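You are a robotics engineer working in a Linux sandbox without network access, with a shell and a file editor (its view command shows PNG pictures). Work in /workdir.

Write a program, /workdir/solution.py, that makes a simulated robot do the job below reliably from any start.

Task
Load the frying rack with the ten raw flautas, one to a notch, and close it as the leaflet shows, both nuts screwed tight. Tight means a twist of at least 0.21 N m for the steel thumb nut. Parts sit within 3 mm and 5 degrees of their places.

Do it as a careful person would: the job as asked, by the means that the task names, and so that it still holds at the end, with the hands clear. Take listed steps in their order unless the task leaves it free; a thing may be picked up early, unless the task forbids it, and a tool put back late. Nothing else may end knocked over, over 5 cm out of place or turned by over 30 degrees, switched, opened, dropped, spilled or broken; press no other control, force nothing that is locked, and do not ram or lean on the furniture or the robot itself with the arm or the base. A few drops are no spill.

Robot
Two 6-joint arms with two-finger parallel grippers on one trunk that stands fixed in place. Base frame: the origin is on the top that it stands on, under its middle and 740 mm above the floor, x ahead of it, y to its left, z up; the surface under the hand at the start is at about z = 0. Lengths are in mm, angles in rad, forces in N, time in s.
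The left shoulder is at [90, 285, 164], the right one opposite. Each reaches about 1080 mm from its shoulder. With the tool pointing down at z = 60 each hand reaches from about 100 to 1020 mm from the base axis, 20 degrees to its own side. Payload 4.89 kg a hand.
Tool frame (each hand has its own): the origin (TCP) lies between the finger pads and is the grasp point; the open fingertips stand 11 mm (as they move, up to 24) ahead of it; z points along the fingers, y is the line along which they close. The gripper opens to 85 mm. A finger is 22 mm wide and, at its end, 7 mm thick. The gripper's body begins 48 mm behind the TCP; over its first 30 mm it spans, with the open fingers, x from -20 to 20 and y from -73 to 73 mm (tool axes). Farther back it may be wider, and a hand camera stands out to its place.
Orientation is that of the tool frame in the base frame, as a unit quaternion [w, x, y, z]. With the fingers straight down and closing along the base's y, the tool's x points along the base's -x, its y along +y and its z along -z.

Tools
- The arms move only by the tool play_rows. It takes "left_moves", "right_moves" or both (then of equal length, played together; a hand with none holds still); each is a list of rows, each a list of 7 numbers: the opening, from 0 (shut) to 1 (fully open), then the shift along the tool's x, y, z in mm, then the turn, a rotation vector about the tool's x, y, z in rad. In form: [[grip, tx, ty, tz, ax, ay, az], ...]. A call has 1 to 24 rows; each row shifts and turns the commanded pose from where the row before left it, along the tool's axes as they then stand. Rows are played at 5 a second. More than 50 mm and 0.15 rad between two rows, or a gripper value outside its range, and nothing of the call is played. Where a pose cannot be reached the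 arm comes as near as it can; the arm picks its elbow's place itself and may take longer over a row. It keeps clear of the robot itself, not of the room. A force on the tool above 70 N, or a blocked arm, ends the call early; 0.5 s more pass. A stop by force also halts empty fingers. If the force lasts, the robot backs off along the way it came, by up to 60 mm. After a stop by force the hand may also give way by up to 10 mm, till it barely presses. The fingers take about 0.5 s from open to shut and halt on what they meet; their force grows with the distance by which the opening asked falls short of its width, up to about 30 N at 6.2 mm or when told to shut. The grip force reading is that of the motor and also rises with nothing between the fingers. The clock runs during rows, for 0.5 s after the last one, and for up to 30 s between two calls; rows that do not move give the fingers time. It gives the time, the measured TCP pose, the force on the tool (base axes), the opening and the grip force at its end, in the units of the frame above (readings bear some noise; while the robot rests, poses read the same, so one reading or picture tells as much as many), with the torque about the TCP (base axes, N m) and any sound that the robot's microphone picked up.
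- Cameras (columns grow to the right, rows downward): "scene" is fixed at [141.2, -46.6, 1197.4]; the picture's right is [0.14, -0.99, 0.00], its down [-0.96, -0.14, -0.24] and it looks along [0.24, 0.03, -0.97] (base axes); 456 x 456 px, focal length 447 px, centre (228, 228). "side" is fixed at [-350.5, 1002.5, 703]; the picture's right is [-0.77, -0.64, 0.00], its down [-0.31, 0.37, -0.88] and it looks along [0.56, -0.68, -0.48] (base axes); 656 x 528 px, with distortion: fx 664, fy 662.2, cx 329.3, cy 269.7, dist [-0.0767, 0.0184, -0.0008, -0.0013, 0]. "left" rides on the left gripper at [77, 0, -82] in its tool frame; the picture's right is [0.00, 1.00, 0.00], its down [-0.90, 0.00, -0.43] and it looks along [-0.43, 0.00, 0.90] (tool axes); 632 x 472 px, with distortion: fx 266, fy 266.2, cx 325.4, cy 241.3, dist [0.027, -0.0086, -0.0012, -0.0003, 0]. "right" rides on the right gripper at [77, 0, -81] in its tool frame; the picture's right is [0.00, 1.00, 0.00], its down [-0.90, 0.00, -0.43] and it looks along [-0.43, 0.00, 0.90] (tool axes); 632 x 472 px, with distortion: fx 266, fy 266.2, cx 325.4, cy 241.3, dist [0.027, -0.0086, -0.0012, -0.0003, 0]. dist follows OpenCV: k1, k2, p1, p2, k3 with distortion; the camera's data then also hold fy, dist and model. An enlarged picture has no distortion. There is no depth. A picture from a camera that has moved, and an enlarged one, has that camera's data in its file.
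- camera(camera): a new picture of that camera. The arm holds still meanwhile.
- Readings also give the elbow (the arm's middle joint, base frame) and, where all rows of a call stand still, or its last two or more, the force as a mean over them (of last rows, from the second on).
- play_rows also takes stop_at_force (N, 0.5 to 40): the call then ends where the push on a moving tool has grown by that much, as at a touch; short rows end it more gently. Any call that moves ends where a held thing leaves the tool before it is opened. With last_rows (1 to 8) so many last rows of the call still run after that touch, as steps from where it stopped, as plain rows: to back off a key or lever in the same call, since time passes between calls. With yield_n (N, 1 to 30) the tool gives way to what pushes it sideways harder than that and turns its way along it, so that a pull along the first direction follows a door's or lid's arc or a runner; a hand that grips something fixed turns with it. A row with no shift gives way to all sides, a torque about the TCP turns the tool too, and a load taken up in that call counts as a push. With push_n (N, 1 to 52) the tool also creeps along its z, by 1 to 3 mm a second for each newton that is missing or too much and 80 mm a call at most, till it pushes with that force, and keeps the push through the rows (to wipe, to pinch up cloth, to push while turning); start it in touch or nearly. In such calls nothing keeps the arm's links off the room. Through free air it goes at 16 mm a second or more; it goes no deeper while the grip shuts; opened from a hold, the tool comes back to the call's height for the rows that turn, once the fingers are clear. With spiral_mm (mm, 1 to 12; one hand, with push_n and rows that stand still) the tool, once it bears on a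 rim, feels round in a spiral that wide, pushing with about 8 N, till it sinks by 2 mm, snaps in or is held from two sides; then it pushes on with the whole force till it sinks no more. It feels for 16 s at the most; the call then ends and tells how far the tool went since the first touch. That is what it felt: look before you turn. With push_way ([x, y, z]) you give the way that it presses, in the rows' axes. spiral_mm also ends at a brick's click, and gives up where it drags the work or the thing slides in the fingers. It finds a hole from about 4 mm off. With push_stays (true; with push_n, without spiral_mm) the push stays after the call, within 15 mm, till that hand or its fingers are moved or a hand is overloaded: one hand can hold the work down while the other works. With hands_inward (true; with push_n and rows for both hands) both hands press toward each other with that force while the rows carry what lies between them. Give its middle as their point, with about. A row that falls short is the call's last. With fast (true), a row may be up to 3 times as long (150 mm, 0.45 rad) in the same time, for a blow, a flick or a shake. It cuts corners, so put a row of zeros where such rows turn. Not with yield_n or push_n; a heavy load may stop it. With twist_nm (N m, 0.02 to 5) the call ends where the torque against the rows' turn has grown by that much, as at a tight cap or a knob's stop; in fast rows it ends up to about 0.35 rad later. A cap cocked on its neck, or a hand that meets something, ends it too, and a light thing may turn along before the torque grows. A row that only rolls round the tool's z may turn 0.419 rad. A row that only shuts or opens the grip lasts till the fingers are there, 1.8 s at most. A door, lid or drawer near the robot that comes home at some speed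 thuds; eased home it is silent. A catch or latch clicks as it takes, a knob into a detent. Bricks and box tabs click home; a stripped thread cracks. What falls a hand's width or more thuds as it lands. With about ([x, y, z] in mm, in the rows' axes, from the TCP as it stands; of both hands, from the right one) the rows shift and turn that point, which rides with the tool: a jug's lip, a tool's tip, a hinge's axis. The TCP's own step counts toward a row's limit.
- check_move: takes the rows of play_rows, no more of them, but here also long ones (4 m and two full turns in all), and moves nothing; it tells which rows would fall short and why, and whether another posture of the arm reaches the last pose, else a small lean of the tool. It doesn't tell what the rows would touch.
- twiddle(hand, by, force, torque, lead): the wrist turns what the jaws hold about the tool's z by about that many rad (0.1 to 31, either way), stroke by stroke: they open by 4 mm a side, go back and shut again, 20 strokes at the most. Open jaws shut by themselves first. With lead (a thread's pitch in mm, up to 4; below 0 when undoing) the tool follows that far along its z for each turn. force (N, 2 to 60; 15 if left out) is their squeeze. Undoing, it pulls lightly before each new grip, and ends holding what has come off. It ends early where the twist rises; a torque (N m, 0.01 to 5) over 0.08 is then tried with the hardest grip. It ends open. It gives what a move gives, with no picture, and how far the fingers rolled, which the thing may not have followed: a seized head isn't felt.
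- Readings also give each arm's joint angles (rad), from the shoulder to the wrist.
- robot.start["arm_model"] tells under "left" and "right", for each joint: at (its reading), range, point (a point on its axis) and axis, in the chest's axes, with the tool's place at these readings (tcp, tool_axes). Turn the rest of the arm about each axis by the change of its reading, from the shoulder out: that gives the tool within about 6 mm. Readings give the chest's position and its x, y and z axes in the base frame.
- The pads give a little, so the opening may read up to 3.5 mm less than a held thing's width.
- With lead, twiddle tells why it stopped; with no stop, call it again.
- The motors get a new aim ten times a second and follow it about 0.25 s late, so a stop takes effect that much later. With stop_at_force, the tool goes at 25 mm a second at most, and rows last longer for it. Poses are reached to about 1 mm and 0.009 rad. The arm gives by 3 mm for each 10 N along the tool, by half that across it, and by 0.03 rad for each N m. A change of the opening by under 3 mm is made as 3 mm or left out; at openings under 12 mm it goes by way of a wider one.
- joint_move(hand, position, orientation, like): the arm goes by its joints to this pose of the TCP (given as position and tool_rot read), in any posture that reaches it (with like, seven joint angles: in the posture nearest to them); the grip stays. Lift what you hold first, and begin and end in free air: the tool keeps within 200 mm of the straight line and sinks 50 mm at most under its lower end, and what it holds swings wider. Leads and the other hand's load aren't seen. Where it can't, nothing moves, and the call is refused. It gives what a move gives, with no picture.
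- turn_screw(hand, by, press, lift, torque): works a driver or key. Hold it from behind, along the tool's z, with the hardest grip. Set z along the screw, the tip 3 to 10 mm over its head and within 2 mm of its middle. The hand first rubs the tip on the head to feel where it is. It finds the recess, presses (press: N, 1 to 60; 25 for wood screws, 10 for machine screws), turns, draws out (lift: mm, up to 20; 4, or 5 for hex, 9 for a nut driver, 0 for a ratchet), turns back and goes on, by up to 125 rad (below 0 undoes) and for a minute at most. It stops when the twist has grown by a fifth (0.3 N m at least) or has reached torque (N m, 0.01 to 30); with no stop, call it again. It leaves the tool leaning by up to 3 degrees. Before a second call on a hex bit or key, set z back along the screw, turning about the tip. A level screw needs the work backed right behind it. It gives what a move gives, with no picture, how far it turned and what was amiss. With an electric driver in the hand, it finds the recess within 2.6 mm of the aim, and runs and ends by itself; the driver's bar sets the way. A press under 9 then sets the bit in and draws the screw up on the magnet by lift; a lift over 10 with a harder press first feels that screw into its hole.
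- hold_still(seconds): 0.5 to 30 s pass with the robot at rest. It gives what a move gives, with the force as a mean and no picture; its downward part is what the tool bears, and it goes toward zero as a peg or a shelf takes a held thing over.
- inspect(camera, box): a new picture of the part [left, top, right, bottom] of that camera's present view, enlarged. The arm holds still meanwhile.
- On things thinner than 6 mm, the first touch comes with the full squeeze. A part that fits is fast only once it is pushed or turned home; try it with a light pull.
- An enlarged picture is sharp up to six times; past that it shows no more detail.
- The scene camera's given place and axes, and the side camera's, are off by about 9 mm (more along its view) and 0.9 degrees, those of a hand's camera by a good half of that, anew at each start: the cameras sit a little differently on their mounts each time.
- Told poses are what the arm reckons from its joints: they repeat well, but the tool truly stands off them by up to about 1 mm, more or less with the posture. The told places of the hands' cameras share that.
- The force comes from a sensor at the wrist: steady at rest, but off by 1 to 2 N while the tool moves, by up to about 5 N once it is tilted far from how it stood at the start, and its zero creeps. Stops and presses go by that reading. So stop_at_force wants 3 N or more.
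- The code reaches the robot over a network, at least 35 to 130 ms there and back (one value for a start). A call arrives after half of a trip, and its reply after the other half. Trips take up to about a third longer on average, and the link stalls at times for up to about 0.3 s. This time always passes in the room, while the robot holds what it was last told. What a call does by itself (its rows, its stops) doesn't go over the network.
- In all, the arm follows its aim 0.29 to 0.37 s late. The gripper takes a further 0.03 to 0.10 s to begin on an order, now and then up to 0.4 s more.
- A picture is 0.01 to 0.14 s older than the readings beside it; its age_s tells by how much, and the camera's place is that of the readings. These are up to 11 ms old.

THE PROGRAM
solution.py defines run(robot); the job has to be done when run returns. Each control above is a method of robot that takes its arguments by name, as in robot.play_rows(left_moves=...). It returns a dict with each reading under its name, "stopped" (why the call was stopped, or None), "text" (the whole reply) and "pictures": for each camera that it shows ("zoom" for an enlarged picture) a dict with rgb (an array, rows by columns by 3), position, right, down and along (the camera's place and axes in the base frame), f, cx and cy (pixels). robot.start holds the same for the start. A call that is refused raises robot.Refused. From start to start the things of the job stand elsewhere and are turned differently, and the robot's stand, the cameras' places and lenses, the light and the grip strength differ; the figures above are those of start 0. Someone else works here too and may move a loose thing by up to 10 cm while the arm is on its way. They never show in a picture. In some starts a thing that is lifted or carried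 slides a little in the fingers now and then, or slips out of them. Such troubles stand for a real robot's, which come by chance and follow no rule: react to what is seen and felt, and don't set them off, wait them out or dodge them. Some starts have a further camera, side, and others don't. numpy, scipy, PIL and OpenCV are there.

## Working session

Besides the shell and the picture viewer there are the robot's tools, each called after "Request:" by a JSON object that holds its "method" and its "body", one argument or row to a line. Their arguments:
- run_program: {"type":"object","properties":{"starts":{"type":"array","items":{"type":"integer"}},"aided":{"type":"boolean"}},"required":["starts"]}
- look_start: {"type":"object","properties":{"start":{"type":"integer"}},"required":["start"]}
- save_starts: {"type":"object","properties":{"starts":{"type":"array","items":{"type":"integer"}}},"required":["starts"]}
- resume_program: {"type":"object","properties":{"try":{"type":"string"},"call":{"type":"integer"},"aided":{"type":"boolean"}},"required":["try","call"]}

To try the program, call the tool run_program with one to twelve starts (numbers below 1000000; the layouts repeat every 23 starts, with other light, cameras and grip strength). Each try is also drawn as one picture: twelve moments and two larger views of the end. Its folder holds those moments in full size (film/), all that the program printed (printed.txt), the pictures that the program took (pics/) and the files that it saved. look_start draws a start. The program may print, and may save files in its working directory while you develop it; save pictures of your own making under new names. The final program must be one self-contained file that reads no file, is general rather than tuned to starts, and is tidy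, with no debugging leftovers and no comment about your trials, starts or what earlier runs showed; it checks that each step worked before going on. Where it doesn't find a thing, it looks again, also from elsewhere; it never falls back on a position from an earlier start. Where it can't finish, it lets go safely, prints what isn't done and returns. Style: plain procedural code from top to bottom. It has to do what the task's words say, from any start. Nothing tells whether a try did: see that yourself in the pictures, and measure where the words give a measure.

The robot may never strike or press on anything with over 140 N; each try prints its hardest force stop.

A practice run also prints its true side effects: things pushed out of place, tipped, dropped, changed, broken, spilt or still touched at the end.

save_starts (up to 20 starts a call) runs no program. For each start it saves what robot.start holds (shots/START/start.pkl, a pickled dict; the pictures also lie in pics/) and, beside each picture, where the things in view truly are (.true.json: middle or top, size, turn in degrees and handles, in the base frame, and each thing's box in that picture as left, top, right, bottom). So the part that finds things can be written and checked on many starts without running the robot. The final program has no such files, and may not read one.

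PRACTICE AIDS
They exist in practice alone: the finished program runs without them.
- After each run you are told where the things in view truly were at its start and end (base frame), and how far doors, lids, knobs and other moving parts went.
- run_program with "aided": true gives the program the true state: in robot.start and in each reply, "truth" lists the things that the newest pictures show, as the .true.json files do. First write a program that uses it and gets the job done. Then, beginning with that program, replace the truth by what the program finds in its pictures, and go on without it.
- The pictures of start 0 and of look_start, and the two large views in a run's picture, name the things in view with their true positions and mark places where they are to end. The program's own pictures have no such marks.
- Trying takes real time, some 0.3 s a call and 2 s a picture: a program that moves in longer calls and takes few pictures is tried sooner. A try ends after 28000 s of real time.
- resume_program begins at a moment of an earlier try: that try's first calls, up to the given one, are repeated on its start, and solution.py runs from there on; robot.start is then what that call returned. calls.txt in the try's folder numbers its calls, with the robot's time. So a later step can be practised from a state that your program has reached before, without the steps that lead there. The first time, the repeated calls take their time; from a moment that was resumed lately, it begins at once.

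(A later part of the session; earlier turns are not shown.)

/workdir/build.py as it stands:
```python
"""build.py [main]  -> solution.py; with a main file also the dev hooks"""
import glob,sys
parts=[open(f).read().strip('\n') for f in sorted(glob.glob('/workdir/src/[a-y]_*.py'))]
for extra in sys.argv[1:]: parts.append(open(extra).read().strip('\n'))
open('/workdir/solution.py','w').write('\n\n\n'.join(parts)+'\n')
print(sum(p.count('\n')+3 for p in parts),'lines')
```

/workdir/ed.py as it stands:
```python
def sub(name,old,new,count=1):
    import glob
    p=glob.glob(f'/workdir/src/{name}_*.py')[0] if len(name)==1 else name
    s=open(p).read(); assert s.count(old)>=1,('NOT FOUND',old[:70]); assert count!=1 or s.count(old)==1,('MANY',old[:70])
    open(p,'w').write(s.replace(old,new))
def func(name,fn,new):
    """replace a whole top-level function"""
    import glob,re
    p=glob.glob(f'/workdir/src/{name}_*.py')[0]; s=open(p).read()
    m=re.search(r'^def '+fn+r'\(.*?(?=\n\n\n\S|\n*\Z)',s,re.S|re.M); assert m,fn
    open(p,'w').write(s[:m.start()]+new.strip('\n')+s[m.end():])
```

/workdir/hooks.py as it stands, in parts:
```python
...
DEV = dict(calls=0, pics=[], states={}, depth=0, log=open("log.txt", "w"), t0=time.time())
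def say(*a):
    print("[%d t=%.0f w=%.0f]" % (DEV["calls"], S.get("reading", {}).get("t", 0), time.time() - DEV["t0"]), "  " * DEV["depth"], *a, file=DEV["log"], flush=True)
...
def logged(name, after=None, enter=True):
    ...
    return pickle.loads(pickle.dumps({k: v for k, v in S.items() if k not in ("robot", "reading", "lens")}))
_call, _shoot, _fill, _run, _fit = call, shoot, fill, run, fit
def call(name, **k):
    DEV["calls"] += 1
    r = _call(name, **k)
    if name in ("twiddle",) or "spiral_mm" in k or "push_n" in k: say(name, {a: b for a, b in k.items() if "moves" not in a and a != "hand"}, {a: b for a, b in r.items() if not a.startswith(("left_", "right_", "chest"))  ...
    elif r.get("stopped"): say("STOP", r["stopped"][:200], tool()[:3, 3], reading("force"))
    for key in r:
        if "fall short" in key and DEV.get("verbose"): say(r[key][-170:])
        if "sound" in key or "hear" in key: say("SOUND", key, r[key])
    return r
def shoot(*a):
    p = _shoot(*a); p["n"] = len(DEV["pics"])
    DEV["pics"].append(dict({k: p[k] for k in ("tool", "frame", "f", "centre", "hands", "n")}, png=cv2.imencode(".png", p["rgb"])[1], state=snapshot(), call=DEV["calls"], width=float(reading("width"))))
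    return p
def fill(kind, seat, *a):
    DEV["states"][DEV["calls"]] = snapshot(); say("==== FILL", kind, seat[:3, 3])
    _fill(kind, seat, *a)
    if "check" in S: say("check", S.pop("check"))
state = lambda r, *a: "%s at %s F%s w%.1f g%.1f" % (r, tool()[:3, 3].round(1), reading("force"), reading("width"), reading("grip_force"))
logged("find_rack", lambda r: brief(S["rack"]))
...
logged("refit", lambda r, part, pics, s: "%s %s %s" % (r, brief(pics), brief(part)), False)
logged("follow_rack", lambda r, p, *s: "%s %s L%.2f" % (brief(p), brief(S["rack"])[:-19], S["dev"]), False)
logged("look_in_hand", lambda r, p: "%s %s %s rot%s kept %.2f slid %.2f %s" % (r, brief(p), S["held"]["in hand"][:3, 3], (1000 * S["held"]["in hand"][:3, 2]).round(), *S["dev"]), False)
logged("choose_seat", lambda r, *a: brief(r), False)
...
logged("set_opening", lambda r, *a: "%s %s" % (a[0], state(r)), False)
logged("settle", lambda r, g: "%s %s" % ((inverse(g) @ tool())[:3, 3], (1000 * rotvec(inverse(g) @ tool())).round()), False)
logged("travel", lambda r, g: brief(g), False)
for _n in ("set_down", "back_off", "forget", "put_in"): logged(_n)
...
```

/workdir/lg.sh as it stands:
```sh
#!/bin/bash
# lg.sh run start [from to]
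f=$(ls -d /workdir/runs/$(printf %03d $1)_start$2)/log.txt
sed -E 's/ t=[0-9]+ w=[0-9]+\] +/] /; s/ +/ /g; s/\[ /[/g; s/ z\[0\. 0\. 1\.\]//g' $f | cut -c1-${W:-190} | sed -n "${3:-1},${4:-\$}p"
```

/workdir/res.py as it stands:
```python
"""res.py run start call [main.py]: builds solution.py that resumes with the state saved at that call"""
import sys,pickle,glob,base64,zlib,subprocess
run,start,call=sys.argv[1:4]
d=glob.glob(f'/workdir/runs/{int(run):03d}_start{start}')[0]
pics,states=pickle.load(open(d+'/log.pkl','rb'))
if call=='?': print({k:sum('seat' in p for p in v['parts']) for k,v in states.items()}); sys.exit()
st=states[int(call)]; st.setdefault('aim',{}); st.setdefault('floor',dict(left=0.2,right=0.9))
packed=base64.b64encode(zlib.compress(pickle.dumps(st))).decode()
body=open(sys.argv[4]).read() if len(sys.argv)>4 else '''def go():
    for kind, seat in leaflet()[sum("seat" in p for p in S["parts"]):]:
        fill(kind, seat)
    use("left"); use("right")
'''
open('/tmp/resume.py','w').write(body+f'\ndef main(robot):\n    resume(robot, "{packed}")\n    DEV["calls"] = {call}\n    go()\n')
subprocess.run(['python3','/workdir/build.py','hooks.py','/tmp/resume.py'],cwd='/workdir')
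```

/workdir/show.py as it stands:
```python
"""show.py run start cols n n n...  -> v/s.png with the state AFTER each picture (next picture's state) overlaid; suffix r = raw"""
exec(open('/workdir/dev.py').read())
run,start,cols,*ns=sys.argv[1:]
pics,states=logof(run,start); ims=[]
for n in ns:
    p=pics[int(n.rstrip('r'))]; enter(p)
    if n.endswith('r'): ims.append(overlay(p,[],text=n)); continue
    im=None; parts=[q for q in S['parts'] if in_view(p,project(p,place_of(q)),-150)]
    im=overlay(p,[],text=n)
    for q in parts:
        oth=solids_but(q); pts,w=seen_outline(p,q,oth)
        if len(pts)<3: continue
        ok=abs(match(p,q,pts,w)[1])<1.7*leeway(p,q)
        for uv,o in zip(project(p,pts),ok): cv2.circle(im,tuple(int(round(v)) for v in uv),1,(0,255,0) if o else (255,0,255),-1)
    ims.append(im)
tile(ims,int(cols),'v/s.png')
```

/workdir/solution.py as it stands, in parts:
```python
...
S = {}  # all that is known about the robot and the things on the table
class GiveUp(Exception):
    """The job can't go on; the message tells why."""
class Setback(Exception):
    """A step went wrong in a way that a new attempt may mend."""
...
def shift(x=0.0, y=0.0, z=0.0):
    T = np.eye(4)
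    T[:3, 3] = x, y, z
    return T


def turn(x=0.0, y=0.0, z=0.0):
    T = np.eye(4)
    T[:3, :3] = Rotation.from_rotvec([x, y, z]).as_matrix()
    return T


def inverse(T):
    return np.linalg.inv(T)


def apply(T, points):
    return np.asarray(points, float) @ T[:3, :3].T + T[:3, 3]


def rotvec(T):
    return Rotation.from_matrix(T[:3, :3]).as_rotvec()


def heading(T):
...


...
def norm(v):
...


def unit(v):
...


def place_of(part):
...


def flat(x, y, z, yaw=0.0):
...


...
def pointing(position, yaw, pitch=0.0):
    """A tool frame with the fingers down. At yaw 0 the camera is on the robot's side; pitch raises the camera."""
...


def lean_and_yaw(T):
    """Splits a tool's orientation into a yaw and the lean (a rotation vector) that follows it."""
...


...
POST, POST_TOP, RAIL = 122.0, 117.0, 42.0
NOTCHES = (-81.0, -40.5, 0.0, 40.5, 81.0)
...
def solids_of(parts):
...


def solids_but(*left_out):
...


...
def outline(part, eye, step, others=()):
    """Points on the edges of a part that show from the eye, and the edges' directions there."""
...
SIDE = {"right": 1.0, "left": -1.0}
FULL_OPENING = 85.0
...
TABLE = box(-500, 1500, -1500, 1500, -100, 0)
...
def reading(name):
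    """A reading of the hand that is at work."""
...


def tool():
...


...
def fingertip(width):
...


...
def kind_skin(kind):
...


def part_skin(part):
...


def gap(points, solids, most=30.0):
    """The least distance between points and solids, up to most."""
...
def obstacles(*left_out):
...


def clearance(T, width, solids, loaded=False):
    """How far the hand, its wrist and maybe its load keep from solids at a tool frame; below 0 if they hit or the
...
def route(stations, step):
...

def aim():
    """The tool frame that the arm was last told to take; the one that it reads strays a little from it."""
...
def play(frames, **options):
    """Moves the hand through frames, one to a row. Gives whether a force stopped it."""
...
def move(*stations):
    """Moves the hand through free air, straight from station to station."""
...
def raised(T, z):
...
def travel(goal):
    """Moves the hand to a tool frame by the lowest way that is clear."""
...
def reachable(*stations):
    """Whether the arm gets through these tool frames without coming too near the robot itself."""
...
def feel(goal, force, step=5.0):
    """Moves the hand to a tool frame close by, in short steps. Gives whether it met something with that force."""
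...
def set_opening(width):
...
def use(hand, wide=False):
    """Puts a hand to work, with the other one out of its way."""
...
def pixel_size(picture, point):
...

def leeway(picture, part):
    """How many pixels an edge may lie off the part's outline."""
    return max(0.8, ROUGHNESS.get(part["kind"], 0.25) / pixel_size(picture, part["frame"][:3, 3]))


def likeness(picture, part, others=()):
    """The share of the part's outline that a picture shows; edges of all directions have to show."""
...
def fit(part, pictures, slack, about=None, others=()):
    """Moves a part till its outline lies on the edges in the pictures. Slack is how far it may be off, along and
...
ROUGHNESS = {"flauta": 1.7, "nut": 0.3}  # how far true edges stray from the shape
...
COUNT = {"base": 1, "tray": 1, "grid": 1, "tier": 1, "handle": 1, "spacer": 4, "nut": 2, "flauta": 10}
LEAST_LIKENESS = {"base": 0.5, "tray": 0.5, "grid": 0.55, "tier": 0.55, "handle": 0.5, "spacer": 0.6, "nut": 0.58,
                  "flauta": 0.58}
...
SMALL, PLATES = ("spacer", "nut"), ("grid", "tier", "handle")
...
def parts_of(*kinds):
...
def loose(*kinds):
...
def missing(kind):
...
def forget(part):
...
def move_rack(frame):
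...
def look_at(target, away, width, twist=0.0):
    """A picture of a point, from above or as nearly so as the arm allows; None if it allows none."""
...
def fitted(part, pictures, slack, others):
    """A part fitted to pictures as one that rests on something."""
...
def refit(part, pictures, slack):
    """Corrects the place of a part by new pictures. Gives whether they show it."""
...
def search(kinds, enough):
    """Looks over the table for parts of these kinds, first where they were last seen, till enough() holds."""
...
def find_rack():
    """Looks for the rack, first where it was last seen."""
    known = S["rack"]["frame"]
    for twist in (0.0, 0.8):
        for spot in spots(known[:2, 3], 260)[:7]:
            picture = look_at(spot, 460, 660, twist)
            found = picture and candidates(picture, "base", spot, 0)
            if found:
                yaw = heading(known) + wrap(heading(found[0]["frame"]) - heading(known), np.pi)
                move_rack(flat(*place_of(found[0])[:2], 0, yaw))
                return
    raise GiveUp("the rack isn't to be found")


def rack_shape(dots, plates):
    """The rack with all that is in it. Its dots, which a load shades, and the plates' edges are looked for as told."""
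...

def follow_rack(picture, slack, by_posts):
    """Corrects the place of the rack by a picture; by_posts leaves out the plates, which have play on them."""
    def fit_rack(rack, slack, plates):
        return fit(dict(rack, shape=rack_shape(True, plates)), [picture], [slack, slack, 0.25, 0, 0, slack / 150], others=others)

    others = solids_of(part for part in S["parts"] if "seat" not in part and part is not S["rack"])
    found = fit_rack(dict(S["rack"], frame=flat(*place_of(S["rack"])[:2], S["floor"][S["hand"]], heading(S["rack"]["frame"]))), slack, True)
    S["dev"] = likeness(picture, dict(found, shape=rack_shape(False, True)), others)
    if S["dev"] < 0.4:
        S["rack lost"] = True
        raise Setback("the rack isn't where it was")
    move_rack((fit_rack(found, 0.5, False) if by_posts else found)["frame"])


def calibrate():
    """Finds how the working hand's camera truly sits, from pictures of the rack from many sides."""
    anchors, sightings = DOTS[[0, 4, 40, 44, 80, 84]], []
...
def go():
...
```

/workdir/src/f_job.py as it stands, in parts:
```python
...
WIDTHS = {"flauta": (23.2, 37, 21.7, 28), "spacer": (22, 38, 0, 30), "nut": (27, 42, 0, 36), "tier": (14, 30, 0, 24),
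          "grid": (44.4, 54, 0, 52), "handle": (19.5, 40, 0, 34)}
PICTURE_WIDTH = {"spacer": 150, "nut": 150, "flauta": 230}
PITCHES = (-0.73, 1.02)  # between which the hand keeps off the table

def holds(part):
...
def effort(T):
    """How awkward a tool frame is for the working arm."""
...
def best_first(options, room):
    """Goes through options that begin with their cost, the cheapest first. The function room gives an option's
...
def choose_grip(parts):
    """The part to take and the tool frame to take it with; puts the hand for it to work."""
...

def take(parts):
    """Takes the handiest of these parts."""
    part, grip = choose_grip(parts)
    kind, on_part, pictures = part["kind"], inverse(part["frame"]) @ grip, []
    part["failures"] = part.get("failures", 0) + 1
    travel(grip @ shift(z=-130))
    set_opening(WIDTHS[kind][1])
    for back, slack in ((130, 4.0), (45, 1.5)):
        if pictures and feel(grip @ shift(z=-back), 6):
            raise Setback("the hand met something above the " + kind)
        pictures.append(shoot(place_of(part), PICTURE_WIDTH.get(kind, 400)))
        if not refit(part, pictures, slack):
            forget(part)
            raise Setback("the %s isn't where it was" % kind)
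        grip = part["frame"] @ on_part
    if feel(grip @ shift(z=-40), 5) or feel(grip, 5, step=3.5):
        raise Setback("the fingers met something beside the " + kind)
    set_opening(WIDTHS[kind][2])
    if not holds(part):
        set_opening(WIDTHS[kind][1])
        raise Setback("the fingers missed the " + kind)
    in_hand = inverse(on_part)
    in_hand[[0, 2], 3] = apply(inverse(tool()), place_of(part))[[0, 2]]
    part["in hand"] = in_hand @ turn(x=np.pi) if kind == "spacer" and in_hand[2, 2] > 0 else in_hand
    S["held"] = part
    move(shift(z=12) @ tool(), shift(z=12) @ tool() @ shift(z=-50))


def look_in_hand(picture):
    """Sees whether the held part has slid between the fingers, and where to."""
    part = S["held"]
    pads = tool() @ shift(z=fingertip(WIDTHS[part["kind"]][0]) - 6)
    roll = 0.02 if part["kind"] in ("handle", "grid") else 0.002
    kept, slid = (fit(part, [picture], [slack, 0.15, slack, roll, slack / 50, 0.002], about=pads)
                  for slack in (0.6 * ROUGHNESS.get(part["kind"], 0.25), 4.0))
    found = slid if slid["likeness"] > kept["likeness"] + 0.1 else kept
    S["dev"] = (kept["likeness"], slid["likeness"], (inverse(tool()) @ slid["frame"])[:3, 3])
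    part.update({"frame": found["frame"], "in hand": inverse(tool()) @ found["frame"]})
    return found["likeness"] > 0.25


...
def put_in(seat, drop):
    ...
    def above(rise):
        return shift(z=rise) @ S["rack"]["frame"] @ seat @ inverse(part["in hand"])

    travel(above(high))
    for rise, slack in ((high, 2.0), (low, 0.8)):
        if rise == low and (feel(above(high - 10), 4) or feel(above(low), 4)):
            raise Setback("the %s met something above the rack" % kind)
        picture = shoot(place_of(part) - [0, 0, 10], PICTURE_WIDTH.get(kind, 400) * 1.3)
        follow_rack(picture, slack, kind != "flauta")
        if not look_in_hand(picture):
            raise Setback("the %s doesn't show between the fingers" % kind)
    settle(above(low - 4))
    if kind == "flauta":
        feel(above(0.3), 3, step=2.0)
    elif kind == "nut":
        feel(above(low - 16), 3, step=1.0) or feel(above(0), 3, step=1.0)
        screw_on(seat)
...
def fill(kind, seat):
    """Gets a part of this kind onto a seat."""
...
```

```bash
cd /workdir; python3 - <<'EOF'
from ed import *
func('d','leeway','''
def leeway(picture, part):
    """How many pixels an edge may lie off the part's outline."""
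    return max(0.8, part.get("play", ROUGHNESS.get(part["kind"], 0.25)) / pixel_size(picture, place_of(part)))
''')
func('e','follow_rack','''
def follow_rack(picture, slack, by_posts):
    """Corrects the place of the rack by a picture; by_posts leaves out the plates, which have play on them."""
    def fit_rack(rack, slack, plates):
        rack = dict(rack, shape=rack_shape(True, plates))
        return fit(rack, [picture], [slack, slack, 0.25, 0, 0, slack / 150], others=others)

    others = solids_of(part for part in S["parts"] if "seat" not in part and part is not S["rack"])
    known = flat(*place_of(S["rack"])[:2], S["floor"][S["hand"]], heading(S["rack"]["frame"]))
    found = fit_rack(dict(S["rack"], frame=known), slack, True)
    least = 0.35 if S["rack is"] == "just found" else 0.5
    if likeness(picture, dict(found, shape=rack_shape(False, True), play=1.0), others) < least:
        S["rack is"] = "lost"
        raise Setback("the rack isn't where it was")
    move_rack((fit_rack(found, 0.5, False) if by_posts else found)["frame"])
''')
sub('e','''                move_rack(flat(*place_of(found[0])[:2], 0, yaw))
''','''                move_rack(flat(*place_of(found[0])[:2], 0, yaw))
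                S["rack is"] = "just found"
''')
src=open('src/f_job.py').read()
head=src[:src.index('def take(parts):')]
head=head.replace('''"handle": (19.5, 40, 0, 34)}
PICTURE_WIDTH = {"spacer": 150, "nut": 150, "flauta": 230}
''','''"handle": (18, 40, 0, 34)}
''')
tail='''def take(parts):
    """Takes the handiest of these parts."""
    part, grip = choose_grip(parts)
    kind, on_part, pictures = part["kind"], inverse(part["frame"]) @ grip, []
    part["failures"] = part.get("failures", 0) + 1
    travel(grip @ shift(z=-130))
    set_opening(WIDTHS[kind][1])
    for back, slack in ((130, 4.0), (45, 1.5)):
        if pictures and feel(grip @ shift(z=-back), 5):
            raise Setback("the hand met something above the " + kind)
        pictures.append(shoot(part_skin(part), 35 if kind in SMALL else 18))
        if not refit(part, pictures, slack):
            forget(part)
            raise Setback("the %s isn't where it was" % kind)
        grip = part["frame"] @ on_part
    move(grip @ shift(z=-40))
    if feel(grip, 4, step=3.5):
        raise Setback("the fingers met something beside the " + kind)
    set_opening(WIDTHS[kind][2])
    if not holds(part):
        set_opening(WIDTHS[kind][1])
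        raise Setback("the fingers missed the " + kind)
    in_hand = inverse(on_part)
    in_hand[[0, 2], 3] = apply(inverse(tool()), place_of(part))[[0, 2]]
    part["in hand"] = in_hand @ turn(x=np.pi) if kind == "spacer" and in_hand[2, 2] > 0 else in_hand
    part.setdefault("home", part["frame"])
    part["tries"] = 0
    S["held"] = part
    move(shift(z=12) @ aim(), shift(z=12) @ aim() @ shift(z=-40))


def look_in_hand(picture):
    """Sees whether the held part has slid between the fingers, and where to."""
    part = S["held"]
    pads = tool() @ shift(z=fingertip(WIDTHS[part["kind"]][0]) - 6)
    roll = 0.02 if part["kind"] in ("handle", "grid") else 0.002
    kept, slid = (fit(part, [picture], [slack, 0.15, slack, roll, slack / 50, 0.002], about=pads)
                  for slack in (1.0 if part["kind"] == "flauta" else 0.4, 4.0))
    found = slid if slid["likeness"] > kept["likeness"] + 0.1 else kept
    if found["likeness"] > 0.25:
        part.update({"frame": found["frame"], "in hand": inverse(tool()) @ found["frame"]})
    return found["likeness"] > 0.25


def let_go():
    set_opening(WIDTHS[S["held"]["kind"]][3])
    S["held"] = None


# ---------------------------------------------------------------- putting things down
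THREAD_START = 8.0  # how far above its seat a nut begins to bite
SEAM = 89.5  # the height on the posts at which the thread ends and parts may catch
PITCH_OF_THREAD, TWIST = 1.25, 0.32  # mm a turn, and N m: half as much again as counts as tight


def free_spots(part):
    """Tool frames, with their costs, that put the held spacer or nut on the table as nearly upright as can be."""
    in_hand, things = part["in hand"], [solid for solid in obstacles() if solid is not TABLE]
    upright = np.arctan2(in_hand[0, 2], -in_hand[2, 2])
    pitch = next(p for p in upright + np.array([0, 1, -1, 2, -2]) * np.pi / 2 if PITCHES[0] < p < PITCHES[1])
    for x, y in itertools.product(range(140, 470, 25), range(-320, 100, 25)):
        spot = np.array([x, y, 10.0])
        free = gap(spot[None], things, 110)
        for yaw in np.arange(8) * np.pi / 4 if free > 30 else ():
            T = pointing([0, 0, 0], yaw, pitch)
            lowest = apply(T @ in_hand, kind_skin(part["kind"]))[:, 2].min()
            T = shift(*np.array([x, y, -lowest]) - apply(T, in_hand[:3, 3]) * [1, 1, 0]) @ T
            yield effort(T) + effort(pointing(spot, 0)) + norm(spot - place_of(part)) / 300 + 120 / free, T


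def set_down():
    """Puts the held part down for a new grip: a small one on a free spot, any other where it came from."""
    def room(option):
        things = [solid for solid in obstacles() if solid is not TABLE]
        width = WIDTHS[kind][3]
        return min(5 * clearance(option[1], width, [TABLE]), clearance(option[1], width, things, True) - 12)

    part = S["held"]
    kind = part["kind"]
    look_in_hand(shoot(part_skin(part), 35))
    goals = [part["home"] @ inverse(part["in hand"])]
    if kind in SMALL:
        goals = (T for _, T in itertools.islice(best_first(free_spots(part), room), 60))
    for goal in goals:
        if reachable(shift(z=60) @ goal, goal, goal @ shift(z=-60)):
            travel(shift(z=60) @ goal)
            if not feel(shift(z=6) @ goal, 4):
                feel(shift(z=-4) @ goal, 3, step=1.0)
            let_go()
            T = part["frame"]
            if kind in SMALL:
                axis = T[:3, 2] * ([0, 0, 1] if abs(T[2, 2]) > 0.7 else [1, 1, 0])
                T[:3, :3] = Rotation.align_vectors([axis], [T[:3, 2]])[0].as_matrix() @ T[:3, :3]
            part["failures"] = -2
            move(aim() @ shift(z=-60))
            return
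    raise GiveUp("there is no free spot for the " + kind)


def choose_seat(seat):
    """The turn of the held part on its seat that suits the arm best, and how far above the seat it is let go."""
    def room(option):
        width, strokes = WIDTHS[kind][3], (0.8, -0.8) if kind == "nut" else ()
        free = clearance(option[1], width, solids) + (1 if kind == "flauta" else 0)
        way = [shift(z=z) @ option[1] for z in (15, 40, 80)] + [option[1] @ turn(z=angle) for angle in strokes]
        return min([free] + [clearance(T, width, solids) + 2 for T in way if free > 1])

    part = S["held"]
    kind, solids, options = part["kind"], obstacles(), []
    angles = np.arange(0, 6.28, np.pi / 12 if kind in SMALL else np.pi)
    for angle, drop in itertools.product(angles, range(0, 24, 2) if kind == "spacer" else [0]):
        goal = shift(z=drop) @ S["rack"]["frame"] @ seat @ turn(z=angle) @ inverse(part["in hand"])
        if norm(lean_and_yaw(goal)[0]) < (0.05 if kind == "nut" else 1.1):
            options.append((effort(goal) + drop / 10, goal, seat @ turn(z=angle), drop))
    for _, goal, turned, drop in itertools.islice(best_first(options, room), 30):
        if reachable(shift(z=120) @ goal, goal):
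            return turned, drop
    return None


def over_seat(part, seat, rise, aside=(0.0, 0.0, 0.0)):
    """The tool frame that has the part so far above its seat, and aside along x and y and round z (mm at a post)."""
    return shift(*aside[:2], rise) @ S["rack"]["frame"] @ seat @ turn(z=aside[2] / POST) @ inverse(part["in hand"])


def height_over(seat):
    return place_of(S["held"])[2] - apply(S["rack"]["frame"], seat[:3, 3])[2]


def slide_down(seat, rises, rest):
    """Lowers the held part along the posts, through these rises, till it bears at about the rise rest. Where it
    catches, it is lifted a little and eased away from what presses on it, or else tried further aside."""
    def load():
        return np.append(reading("force"), 1000 * reading("wrist_torque")[2] / POST)

    part, hanging, aside, tries = S["held"], load(), np.zeros(3), 0
    for rise in rises:
        while feel(over_seat(part, seat, rise, aside), 3, step=2.0) or (load() - hanging)[2] > 1.5:
            tries += 1
            if tries > 6 and height_over(seat) < rest + 6 or tries > 18 and height_over(seat) < rest + 12:
                return
            if tries > 18:
                raise Setback("the %s catches on a post" % part["kind"])
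            lifted = max(height_over(seat), rise) + 2.5
            play([over_seat(part, seat, lifted, aside)])
            push = (load() - hanging)[[0, 1, 3]]
            if norm(push) > 1.2:
                aside += (0.3 + 0.15 * norm(push)) * unit(push)
            else:
                aside += (0.7 + 0.15 * tries) * np.array([np.cos(2.4 * tries), np.sin(2.4 * tries), 0])
            play([over_seat(part, seat, lifted, aside)])
    if rises[-1] > rest:
        feel(over_seat(part, seat, rest - 3, aside), 3, step=1.0)


def put_in(seat, drop):
    """Lowers the held part onto its seat in the rack, or to drop above it, and lets it go."""
    part = S["held"]
    kind, underside = part["kind"], apply(seat, kind_skin(part["kind"]))[:, 2].min()
    high, low = POST_TOP + 40 - underside, 24 if kind == "flauta" else POST_TOP + 10 - underside
    part["tries"] += 1
    travel(over_seat(part, seat, high))
    for rise, slack, margin in ((high, 2.0, 90), (low, 0.8, 50)):
        if rise == low and feel(over_seat(part, seat, low), 4):
            raise Setback("the %s met something above the rack" % kind)
        picture = shoot(part_skin(part), margin)
        follow_rack(picture, slack, kind != "flauta")
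        if not look_in_hand(picture):
            raise Setback("the %s doesn't show between the fingers" % kind)
    move(over_seat(part, seat, low - 3))
    if kind == "flauta":
        feel(over_seat(part, seat, 0), 3, step=2.0)
        if height_over(seat) > 9:
            raise Setback("the flauta didn't go into its notch")
    else:
        rest = THREAD_START if kind == "nut" else drop
        last = rest if drop > 3 else rest + 4
        stops = np.array([POST_TOP - 2, POST_TOP - 6, SEAM + 3, SEAM - 1.5, SEAM - 5]) - underside
        slide_down(seat, [*stops[stops > last + 1], last], rest)
    if kind != "nut":
        let_go()
    S["held"] = None
    part.update(seat=seat, frame=S["rack"]["frame"] @ seat, placings=part.get("placings", 0) + 1)
    if kind != "nut":
        move(over_seat(part, seat, max(low + 25, 70)))
        confirm([other for other in parts_of(kind) if "seat" in other and (
            other is part or kind == "flauta" and other["seat"][2, 3] == seat[2, 3])])


def confirm(parts):
    """Sees that these parts sit on their seats, from up to three sides; one that doesn't counts as loose again."""
    kind = parts[0]["kind"]
    points = np.concatenate([part_skin(part) for part in parts])
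    for twist in (None, 0.0, 0.9):
        picture = shoot(points, 50) if twist is None else look_at(points.mean(0), 280, 130, twist)
        if picture:
            follow_rack(picture, 1.5, False)
            found = [fitted(part, [picture], 1.5 if twist is None else 3.5, solids_but(part)) for part in parts]
            astray = [(part, seen) for part, seen in zip(parts, found) if not sits(part, seen)]
            parts = [part for part, _ in astray]
        if not parts:
            return
    for part, seen in astray:
        del part["seat"]
        part.update(frame=seen["frame"], failures=-9)
        if seen["likeness"] < LEAST_LIKENESS[kind] - 0.1:
            forget(part)
    raise Setback("a %s isn't on its seat" % kind)


def sits(part, seen):
    off = inverse(part["frame"]) @ seen["frame"]
    return (seen["likeness"] > LEAST_LIKENESS[part["kind"]] - 0.2 and abs(off[2, 3]) < 3.5
            and norm(off[:2, 3]) < 1.6 + 0.7 * part["placings"])


def twiddle(by):
    """Turns the nut between the fingers by so many rad, or till it is tight. Gives whether the twist got there."""
    reply = call("twiddle", hand=S["hand"], by=by, force=15, torque=TWIST, lead=np.copysign(PITCH_OF_THREAD, by))
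    S["opening"][S["hand"]], S["aim"][S["hand"]] = float(reading("width")), tool()
    return "torque" in (reply["stopped"] or "")


def screw_on(nut):
    """Gives the nut that was last put on a post some turns. It is tight once the twist is reached on its seat."""
    if "rise" in nut:
        over = over_seat(nut, nut["seat"], 70)
        if norm(tool()[:3, 3] - over[:3, 3]) > 15:
            travel(over)
        set_opening(WIDTHS["nut"][1])
        picture = shoot(part_skin(nut), 60)
        follow_rack(picture, 1.0, True)
        lifted = dict(nut, frame=shift(z=nut["rise"]) @ nut["frame"])
        seen = fit(lifted, [picture], [0.7, 0.7, 2.5, 0, 0, 0], others=solids_but(nut))
        if seen["likeness"] < 0.35:
            forget(nut)
            raise Setback("the nut isn't on its post")
        nut["rise"] = place_of(seen)[2] - place_of(nut)[2]
        if nut["stopped"] and nut["rise"] < 2.5:
            nut["tight"] = True
            return
        grip = seen["frame"] @ inverse(nut["in hand"])
        move(shift(z=25) @ grip)
        if feel(grip, 4, step=3.5):
            raise Setback("the fingers met something beside the nut")
        if nut["stopped"]:
            twiddle(-6)
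    nut.update(rise=nut.get("rise", THREAD_START), stopped=False)
    before = tool()[2, 3]
    nut["stopped"] = twiddle(25)
    nut["rise"] = max(nut["rise"] + tool()[2, 3] - before, 0)
    move(over_seat(nut, nut["seat"], 70))


# ---------------------------------------------------------------- the job

def leaflet():
    """What goes into the rack, in its order: the kind of each part and its seat in the rack's frame."""
    def flautas(z):
        return [("flauta", flat(x, 0, z, np.pi / 2)) for x in NOTCHES]

    def pair(kind, z):
        return [(kind, shift(x, 0, z)) for x in (-POST, POST)]

    return (flautas(25.5) + pair("spacer", 28.5) + [("tier", shift(z=43.5))] + flautas(63.5) + pair("spacer", 66.5)
            + [("grid", shift(z=81.5)), ("handle", shift(z=89.5))] + pair("nut", 108.5))


def steps_left():
    done = [part["seat"][:3, 3] for part in S["parts"] if "seat" in part and part.get("tight", part["kind"] != "nut")]
    return [(kind, seat) for kind, seat in leaflet() if not any(norm(seat[:3, 3] - place) < 1 for place in done)]


def work_on(kind, seat):
    """Does what comes next on the way to getting a part of this kind onto its seat."""
    if S["rack is"] == "lost":
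        if S["held"] and kind in PLATES:
            set_down()
        find_rack()
    for nut in parts_of("nut"):
        if "seat" in nut and not nut.get("tight"):
            return screw_on(nut)
    if not S["held"]:
        search(SMALL if kind in SMALL else PLATES if kind in PLATES else (kind,), lambda: not missing(kind))
        if not loose(kind):
            raise GiveUp("no %s is to be found" % kind)
        take(loose(kind))
    choice = S["held"]["tries"] < 3 and choose_seat(seat)
    if choice:
        put_in(*choice)
        S["rack is"] = "known"
    else:
        set_down()


def back_off():
    """Takes the hand straight up out of whatever it was doing."""
    if S["held"] and not holds(S["held"]):
        forget(S["held"])
        S["held"] = None
    if S["held"] and S["held"]["tries"] == 2:
        S["rack is"] = "lost"
    play(route([raised(aim(), 190)], 15.0))


def set_up(robot):
    start = robot.start
    rack = dict(kind="base", frame=shift(340, 20))
    S.update(robot=robot, reading=start, hand="right", held=None, parts=[], rack=rack, aim={}, floor={},
             opening={hand: FULL_OPENING for hand in SIDE}, mount={hand: np.eye(4) for hand in SIDE},
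             shoulders={hand: np.add(start["arm_model"][hand]["point"][0], start["chest position"]) for hand in SIDE})
    S["lens"] = {hand: start["pictures"][hand] for hand in SIDE}
    S["last seen"] = {kind: np.array([380.0, -330] if kind not in SMALL else [190.0, -330]) for kind in COUNT}
    S["last seen"]["flauta"] = np.array([360.0, 290])


def survey():
    """Calibrates both cameras and finds all parts."""
    use("right")
    find_rack()
    if missing("base"):
        S["parts"].append(S["rack"])
    calibrate()
    search(PLATES + ("tray",), lambda: not any(map(missing, PLATES)))
    search(SMALL, lambda: not any(map(missing, SMALL)))
    use("left")
    calibrate()
    search(("flauta",), lambda: not missing("flauta"))
    S["rack is"] = "known"


def load_and_close():
    attempts, troubled, surveyed = [], False, False
    while steps_left():
        attempts.append(len(steps_left()))
        if attempts.count(attempts[-1]) > 20:
            raise GiveUp("a %s wouldn't go into its place" % steps_left()[0][0])
        try:
            if troubled:
                back_off()
            if not surveyed:
                survey()
            surveyed, troubled = True, False
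            work_on(*steps_left()[0])
        except Setback as setback:
            print("Trying again:", setback)
            troubled = True


def stand_clear():
    """Puts down what is still held and takes both hands aside."""
    try:
        back_off()
        if S["held"]:
            set_down()
        use("left")
        use("right")
    except (GiveUp, Setback) as why:
        print("The hands aren't clear:", why)


def run(robot):
    set_up(robot)
    try:
        load_and_close()
        print("The rack is loaded and closed, and both nuts are tight.")
    except GiveUp as why:
        print("Stopped, as %s. Not yet in place: %s." % (why, ", ".join(kind for kind, _ in steps_left())))
    stand_clear()
'''
open('src/f_job.py','w').write(head+tail)
h=open('hooks.py').read()
h=h.replace('_call, _shoot, _fill, _run, _fit = call, shoot, fill, run, fit','_call, _shoot, _fill, _run, _fit, _likeness = call, shoot, work_on, run, fit, likeness\nDEV["fits"] = []\ndef fit(*a, **k):\n    r = _fit(*a, **k); DEV["fits"] = DEV["fits"][-3:] + [r]; return r\ndef likeness(picture, part, *a):\n    r = _likeness(picture, part, *a)\n    if "play" in part: DEV["L"] = r\n    return r')
h=h.replace('''def fill(kind, seat, *a):''','''def work_on(kind, seat, *a):''').replace('''    if "check" in S: say("check", S.pop("check"))\n''','')
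h=h.replace('S["dev"]), False)\nlogged("look_in','DEV["L"]), False)\nlogged("look_in')
h=h.replace('*S["dev"]), False)','DEV["fits"][-2]["likeness"], DEV["fits"][-1]["likeness"], (inverse(tool()) @ DEV["fits"][-1]["frame"])[:3, 3]), False)')
h=h.replace('''logged("settle", lambda r, g: "%s %s" % ((inverse(g) @ tool())[:3, 3], (1000 * rotvec(inverse(g) @ tool())).round()), False)\n''','''logged("sits", lambda r, p, s: "%s %s L%.2f %s" % (r, p["kind"], s["likeness"], (inverse(p["frame"]) @ s["frame"])[:3, 3]), False)
logged("screw_on", lambda r, n: "rise %.1f stopped %s tight %s L%.2f" % (n["rise"], n["stopped"], n.get("tight"), DEV["fits"][-1]["likeness"]), False)
logged("slide_down", lambda r, seat, *a: "height %.1f" % height_over(seat), False)
''')
h=h.replace('say("STOP", r["stopped"][:200], tool()[:3, 3], reading("force"))','"changed by as much" in r["stopped"] or say("STOP", r["stopped"][:200], tool()[:3, 3], reading("force"))')
h=h.replace('"%s at %s F%s w%.1f g%.1f" % (r, tool()[:3, 3].round(1), reading("force"),','"%s at %s F%s M%s w%.1f g%.1f" % (r, tool()[:3, 3].round(1), reading("force"), reading("wrist_torque"),')
open('hooks.py','w').write(h)
r=open('res.py').read()
r=r.replace("st.setdefault('aim',{});","st.setdefault('aim',{}); st.setdefault('rack is','known'); [p.setdefault('placings',1) for p in st['parts'] if 'seat' in p];")
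r=r.replace('''    for kind, seat in leaflet()[sum("seat" in p for p in S["parts"]):]:
        fill(kind, seat)
    use("left"); use("right")
''','''    global survey
    survey = lambda: None
    load_and_close(); stand_clear()
''')
open('res.py','w').write(r)
EOF
echo > /tmp/none.py; python3 build.py hooks.py; python3 -c "
import ast;ast.parse(open('/workdir/solution.py').read())"; python3 -m pyflakes solution.py 2>/dev/null | head
```

```text
1520 lines
```

Request:
{"method": "run_program", "body": {
  "starts": [116,127]
}}

```text
start 116: the program ran to its end; ended at 700 s after 451 calls; force stops 0; side effects: none; picture: runs/020_start116/film.png
truly, at the start (base frame, mm): rack base middle [327.0, -8.0, 59.0], turned -174.0 degrees; raw flauta middle [295.0, 391.0, 20.0], turned -91.0 degrees; raw flauta middle [294.0, 344.0, 20.0], turned -91.0 degrees; raw flauta middle [293.0, 297.0, 20.0], turned -91.0 degrees; raw flauta middle [292.0, 251.0, 20.0], turned -91.0 degrees; raw flauta middle [292.0, 204.0, 20.0], turned -91.0 degrees; dark spacer middle [223.0, -166.0, 10.0], turned -174.0 degrees; dark spacer middle [350.0, -132.0, 15.0], turned -37.0 degrees; raw flauta middle [445.0, 389.0, 20.0], turned -91.0 degrees; raw flauta middle [444.0, 342.0, 20.0], turned -91.0 degrees; raw flauta middle [443.0, 295.0, 20.0], turned -91.0 degrees; raw flauta middle [442.0, 248.0, 20.0], turned -91.0 degrees; raw flauta middle [442.0, 201.0, 20.0], turned -91.0 degrees; dark spacer middle [176.0, -302.0, 15.0], turned 50.0 degrees; dark spacer middle [195.0, -345.0, 10.0], turned 88.0 degrees; notched tier middle [315.0, -345.0, 31.0], turned -90.0 degrees
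truly, at the end (base frame, mm): rack base middle [327.0, -8.0, 59.0], turned -174.0 degrees; raw flauta middle [246.0, -16.0, 26.0], turned -174.0 degrees; raw flauta middle [287.0, -12.0, 26.0], turned -174.0 degrees; raw flauta middle [293.0, 299.0, 20.0], turned -91.0 degrees; raw flauta middle [292.0, 251.0, 20.0], turned -91.0 degrees; raw flauta middle [292.0, 204.0, 20.0], turned -91.0 degrees; dark spacer middle [223.0, -166.0, 10.0], turned -174.0 degrees; dark spacer middle [350.0, -132.0, 15.0], turned -37.0 degrees; raw flauta middle [328.0, -7.0, 26.0], turned -174.0 degrees; raw flauta middle [444.0, 342.0, 20.0], turned -91.0 degrees; raw flauta middle [443.0, 295.0, 20.0], turned -91.0 degrees; raw flauta middle [442.0, 248.0, 20.0], turned -91.0 degrees; raw flauta middle [442.0, 201.0, 20.0], turned -91.0 degrees; dark spacer middle [176.0, -302.0, 15.0], turned 50.0 degrees; dark spacer middle [195.0, -345.0, 10.0], turned 88.0 degrees; notched tier middle [315.0, -345.0, 31.0], turned -90.0 degrees
Trying again: a flauta isn't on its seat
Stopped, as a flauta wouldn't go into its place. Not yet in place: flauta, flauta, flauta, spacer, spacer, tier, flauta, flauta, flauta, flauta, flauta, spacer, spacer, grid, handle, nut, nut.

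start 127: the program ran to its end; ended at 777 s after 446 calls; force stops 0; side effects: none; picture: runs/020_start127/film.png
truly, at the start (base frame, mm): rack base middle [330.0, 131.0, 59.0], turned 161.0 degrees; raw flauta middle [291.0, 476.0, 20.0], turned -90.0 degrees; raw flauta middle [291.0, 429.0, 20.0], turned -90.0 degrees; raw flauta middle [291.0, 382.0, 20.0], turned -90.0 degrees; raw flauta middle [292.0, 335.0, 20.0], turned -90.0 degrees; raw flauta middle [292.0, 288.0, 20.0], turned -90.0 degrees; dark spacer middle [232.0, -45.0, 15.0], turned -121.0 degrees; dark spacer middle [319.0, -66.0, 15.0], turned 13.0 degrees; raw flauta middle [441.0, 478.0, 20.0], turned -90.0 degrees; raw flauta middle [441.0, 431.0, 20.0], turned -90.0 degrees; raw flauta middle [441.0, 384.0, 20.0], turned -90.0 degrees; raw flauta middle [442.0, 337.0, 20.0], turned -90.0 degrees; raw flauta middle [442.0, 290.0, 20.0], turned -90.0 degrees; dark spacer middle [165.0, -338.0, 15.0], turned -156.0 degrees; dark spacer middle [209.0, -235.0, 23.0], turned -43.0 degrees; notched tier middle [306.0, -255.0, 31.0], turned -89.0 degrees
truly, at the end (base frame, mm): rack base middle [330.0, 131.0, 59.0], turned 161.0 degrees; raw flauta middle [255.0, 159.0, 26.0], turned 161.0 degrees; raw flauta middle [369.0, 119.0, 26.0], turned 161.0 degrees; raw flauta middle [407.0, 105.0, 26.0], turned 161.0 degrees; raw flauta middle [292.0, 144.0, 26.0], turned 161.0 degrees; raw flauta middle [330.0, 131.0, 26.0], turned 161.0 degrees; dark spacer middle [210.0, 111.0, 18.0], turned -164.0 degrees; dark spacer middle [215.0, 171.0, 29.0], turned 38.0 degrees; raw flauta middle [294.0, 144.0, 64.0], turned 161.0 degrees; raw flauta middle [332.0,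 130.0, 64.0], turned 161.0 degrees; raw flauta middle [370.0, 118.0, 64.0], turned 161.0 degrees; raw flauta middle [408.0, 105.0, 64.0], turned 161.0 degrees; raw flauta middle [255.0, 159.0, 64.0], turned 161.0 degrees; dark spacer middle [215.0, 171.0, 67.0], turned -175.0 degrees; dark spacer middle [446.0, 91.0, 29.0], turned -31.0 degrees; notched tier middle [331.0, 131.0, 55.0], turned 161.0 degrees
Trying again: the spacer left the fingers
Trying again: the rack isn't where it was
Stopped, as no hand can get at a spacer. Not yet in place: spacer, grid, handle, nut, nut.
```

```bash
cd /workdir; tail -1 runs/020_start116/log.txt | cut -c1-30; tail -1 runs/020_start127/log.txt | cut -c1-30; ./lg.sh 20 116 | grep -nE "FILL|sits|choose_seat|raised" | head -50
```

```text
[451 t=700 w=602]  END flauta[
[446 t=777 w=773]  END spacer[
49:[56] ==== FILL flauta [-81. 0. 25.5]
58:[67] choose_seat -> [F[-81. 0. 25.5], 0]
69:[77] sits -> True flauta L0.82 [0.06 0.62 -0.62]
70:[77] ==== FILL flauta [-40.5 0. 25.5]
79:[88] choose_seat -> [F[-40.5 0. 25.5], 0]
90:[98] sits -> True flauta L0.83 [0.27 1.92 -0.36]
91:[98] sits -> True flauta L0.90 [0.45 0.4 0.16]
92:[98] ==== FILL flauta [0. 0. 25.5]
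101:[109] choose_seat -> [F[0. 0. 25.5], 0]
112:[119] sits -> True flauta L0.89 [0.69 1.72 -0.16]
113:[119] sits -> False flauta L0.78 [-0.61 2.39 -0.42]
114:[119] sits -> True flauta L0.88 [0.48 0.78 0.22]
118:[122] sits -> False flauta L0.86 [-0.79 2.53 -1.29]
122:[125] sits -> False flauta L0.86 [-1.01 2.45 -0.37]
123:[125] put_in raised Setback a flauta isn't on its seat
125:[126] ==== FILL flauta [0. 0. 25.5]
134:[136] choose_seat -> None
141:[143] ==== FILL flauta [0. 0. 25.5]
150:[153] choose_seat -> None
157:[160] ==== FILL flauta [0. 0. 25.5]
166:[170] choose_seat -> None
173:[177] ==== FILL flauta [0. 0. 25.5]
182:[187] choose_seat -> None
189:[194] ==== FILL flauta [0. 0. 25.5]
198:[204] choose_seat -> None
205:[211] ==== FILL flauta [0. 0. 25.5]
214:[221] choose_seat -> None
221:[228] ==== FILL flauta [0. 0. 25.5]
230:[238] choose_seat -> None
237:[245] ==== FILL flauta [0. 0. 25.5]
246:[255] choose_seat -> None
253:[262] ==== FILL flauta [0. 0. 25.5]
262:[272] choose_seat -> None
269:[279] ==== FILL flauta [0. 0. 25.5]
278:[289] choose_seat -> None
285:[296] ==== FILL flauta [0. 0. 25.5]
294:[306] choose_seat -> None
301:[313] ==== FILL flauta [0. 0. 25.5]
310:[323] choose_seat -> None
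317:[330] ==== FILL flauta [0. 0. 25.5]
326:[340] choose_seat -> None
333:[347] ==== FILL flauta [0. 0. 25.5]
342:[357] choose_seat -> None
349:[364] ==== FILL flauta [0. 0. 25.5]
358:[374] choose_seat -> None
365:[381] ==== FILL flauta [0. 0. 25.5]
374:[391] choose_seat -> None
381:[398] ==== FILL flauta [0. 0. 25.5]
390:[408] choose_seat -> None
397:[415] ==== FILL flauta [0. 0. 25.5]
```

```bash
cd /workdir; ./lg.sh 20 116 70 140 | sed -E 's/ M\[[^]]*\]//' | cut -c1-150;  python3 show.py 20 116 3 20 21 22 23 24 25
```

```text
[77] ==== FILL flauta [-40.5 0. 25.5]
[78] choose_grip -> left [flauta[294.4 346.3 20.6] yaw-1.2 z[-0. 0. 1.] L0.80, T[320.5 345.8 39.5] yaw-0.02 lean[0.01 0.26]]
[79] travel -> T[353.9 345.1 165.1] yaw-0.02 lean[0.01 0.26]
[80] set_opening -> 37 None at [354.1 345.6 164.7] F[0.8 -0.1 -0.2] w37.2 g0.0
[81] refit -> True [pic23] flauta[293.9 346.1 20.7] yaw-1.2 z[-0. 0. 1.] L0.76
[82] feel -> False at [332.3 345.3 82.3] F[0.8 0.1 -0.4] w37.2 g0.1 err[0.7 0.01 -0.79]
[83] refit -> True [pic23, pic24] flauta[294.2 345.9 20. ] yaw-1.2 z[0. -0. 1.] L0.76
[85] feel -> False at [321.2 345. 38.9] F[0.8 0.1 -0.1] w37.2 g0.1 err[0.88 -0.36 0.07]
[86] set_opening -> 21.7 None at [321.2 345. 39. ] F[1.1 0.3 0.1] w23.6 g5.3
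[88] choose_seat -> [F[-40.5 0. 25.5], 0]
[88] put_in F[-40.5 0. 25.5] 0
[89] travel -> T[289.3 -38.7 188.9] yaw-1.47 lean[0.26 0.03]
[90] follow_rack -> pic25 base[326.6 -7.8 1.4] yaw5. L0.81
[90] look_in_hand -> True pic25 [20.94 0.09 25.65] rot[257. -0. -966.] kept 0.86 slid 0.88 [20.7 0.09 25.72]
[92] feel -> False at [290. -38.9 70.2] F[1.2 0.7 0.1] w23.6 g5.3 err[1.18 -0.47 -0.05]
[93] follow_rack -> pic26 base[327.1 -8. 0.9] yaw5. L0.85
[93] look_in_hand -> True pic26 [20.88 0.16 25.5 ] rot[256. -0. -967.] kept 0.64 slid 0.63 [20.57 0.15 24.46]
[95] feel -> False at [290.2 -39.3 45.3] F[0.2 0. 0.7] w23.6 g4.8 err[0.96 -0.75 -0.42]
[96] set_opening -> 28 None at [290.2 -39.3 45.3] F[0.2 0.2 0.2] w28.4 g0.1
[98] follow_rack -> pic27 base[327. -8.2 1.1] yaw5. L0.83
[98] sits -> True flauta L0.83 [0.27 1.92 -0.36]
[98] sits -> True flauta L0.90 [0.45 0.4 0.16]
[98] ==== FILL flauta [0. 0. 25.5]
[99] choose_grip -> left [flauta[444.5 390.8 19.2] yaw-1.2 z[-0. 0. 1.] L0.77, T[470.6 390.3 38.1] yaw-0.02 lean[0.01 0.26]]
[100] travel -> T[504. 389.6 163.8] yaw-0.02 lean[0.01 0.26]
[101] set_opening -> 37 None at [504.5 388.8 162.9] F[0.5 0.2 -0.3] w37.2 g0.0
[102] refit -> True [pic28] flauta[444.4 390.4 19.6] yaw-1.0 z[-0. 0. 1.] L0.84
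[103] feel -> False at [483. 389.2 81.1] F[1. 0.5 0.1] w37.2 g0.0 err[0.88 -0.56 -0.88]
[104] refit -> True [pic28, pic29] flauta[444.6 390.3 19.5] yaw-1.0 z[0. -0. 1.] L0.80
[106] feel -> False at [471.9 389.1 38. ] F[1. -0.3 -0.3] w37.2 g0.1 err[1.21 -0.79 -0.33]
[107] set_opening -> 21.7 None at [471.9 389.1 38.1] F[1.1 0.1 0.3] w23.6 g5.0
[109] choose_seat -> [F[0. 0. 25.5], 0]
[109] put_in F[0. 0. 25.5] 0
[110] travel -> T[329.6 -35.5 188.5] yaw-1.47 lean[0.26 0.03]
[111] follow_rack -> pic30 base[326.9 -7.7 1.4] yaw5. L0.74
[111] look_in_hand -> True pic30 [21.59 0.1 24.95] rot[257. -0. -966.] kept 0.76 slid 0.76 [21.34 0.1 24.56]
[113] feel -> False at [331.1 -34. 70.4] F[0.4 0.7 0.1] w23.6 g5.4 err[1.68 0.85 0.97]
[114] follow_rack -> pic31 base[326.9 -7.8 1.2] yaw5. L0.86
[114] look_in_hand -> True pic31 [21.36 0.17 24.99] rot[257. -0. -966.] kept 0.86 slid 0.88 [20.86 0.18 24.49]
[116] feel -> False at [331. -33.9 45.6] F[0.4 0.6 -0.4] w23.6 g4.9 err[1.62 0.9 0.22]
[117] set_opening -> 28 None at [330.9 -33.9 45.6] F[0.6 0.6 0.1] w28.4 g0.0
[119] follow_rack -> pic32 base[326.8 -8. 1.2] yaw5. L0.78
[119] sits -> True flauta L0.89 [0.69 1.72 -0.16]
[119] sits -> False flauta L0.78 [-0.61 2.39 -0.42]
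[119] sits -> True flauta L0.88 [0.48 0.78 0.22]
[121] travel -> T[314.5 -59.4 208.5] yaw-1.09 lean[0.22 0.12]
[122] look_at -> pic33 [286.57 -11.79 26.71]
[122] follow_rack -> pic33 base[326.5 -7.8 1.5] yaw5. L0.79
[122] sits -> False flauta L0.86 [-0.79 2.53 -1.29]
[124] travel -> T[386.9 -28.1 187.2] yaw-0.19 lean[0.1 0.51]
[125] look_at -> pic34 [286.57 -11.79 26.71]
[125] follow_rack -> pic34 base[327. -7.8 1.2] yaw5. L0.79
[125] sits -> False flauta L0.86 [-1.01 2.45 -0.37]
[125] put_in raised Setback a flauta isn't on its seat
[125] back_off
[126] ==== FILL flauta [0. 0. 25.5]
[127] choose_grip -> left [flauta[293.3 299.3 22.5] yaw-1.1 z[0. -0. 1.] L0.74, T[319.4 298.9 41.3] yaw-0.02 lean[0.01 0.26]]
[128] travel -> T[352.8 298.2 167. ] yaw-0.02 lean[0.01 0.26]
[129] set_opening -> 37 None at [352.7 298.9 167.7] F[0.9 0.2 0. ] w37.2 g0.0
[130] refit -> True [pic35] flauta[293.1 298.8 21.7] yaw-1.1 z[0. -0. 1.] L0.78
[131] feel -> False at [330.3 297.4 84. ] F[1.1 0.2 0. ] w37.2 g0.0 err[-0.45 -0.62 -0.04]
[132] refit -> True [pic35, pic36] flauta[293.3 298.6 20.7] yaw-1.2 z[0.01 -0. 1. ] L0.78
[134] feel -> False at [319.5 297.6 40.4] F[1.3 0.5 -0.4] w37.2 g0.1 err[0.07 -0.46 0.99]
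[135] set_opening -> 21.7 None at [319.6 297.6 40.5] F[1.2 0.5 0.4] w23.6 g5.3
[136] choose_seat -> None
[136] set_down
[137] look_in_hand -> True pic37 [19.97 0.06 26.25] rot[255. -0. -967.] kept 0.80 slid 0.83 [19.24 0.07 26.03]
[139] travel -> T[319.4 298. 100.8] yaw-0.02 lean[0.01 0.27]
[140] feel -> False at [319.5 297.6 46.6] F[0.9 0. -0.5] w23.6 g5.5 err[0.11 -0.41 -0.21]
[141] feel -> True at [319.8 297.5 40.7] F[0.8 0.2 0.1] w23.6 g5.5 err[0.41 -0.51 3.89]
[142] set_opening -> 28 None at [319.8 297.6 40.6] F[0.8 0.5 -0.2] w28.4 g0.1
```

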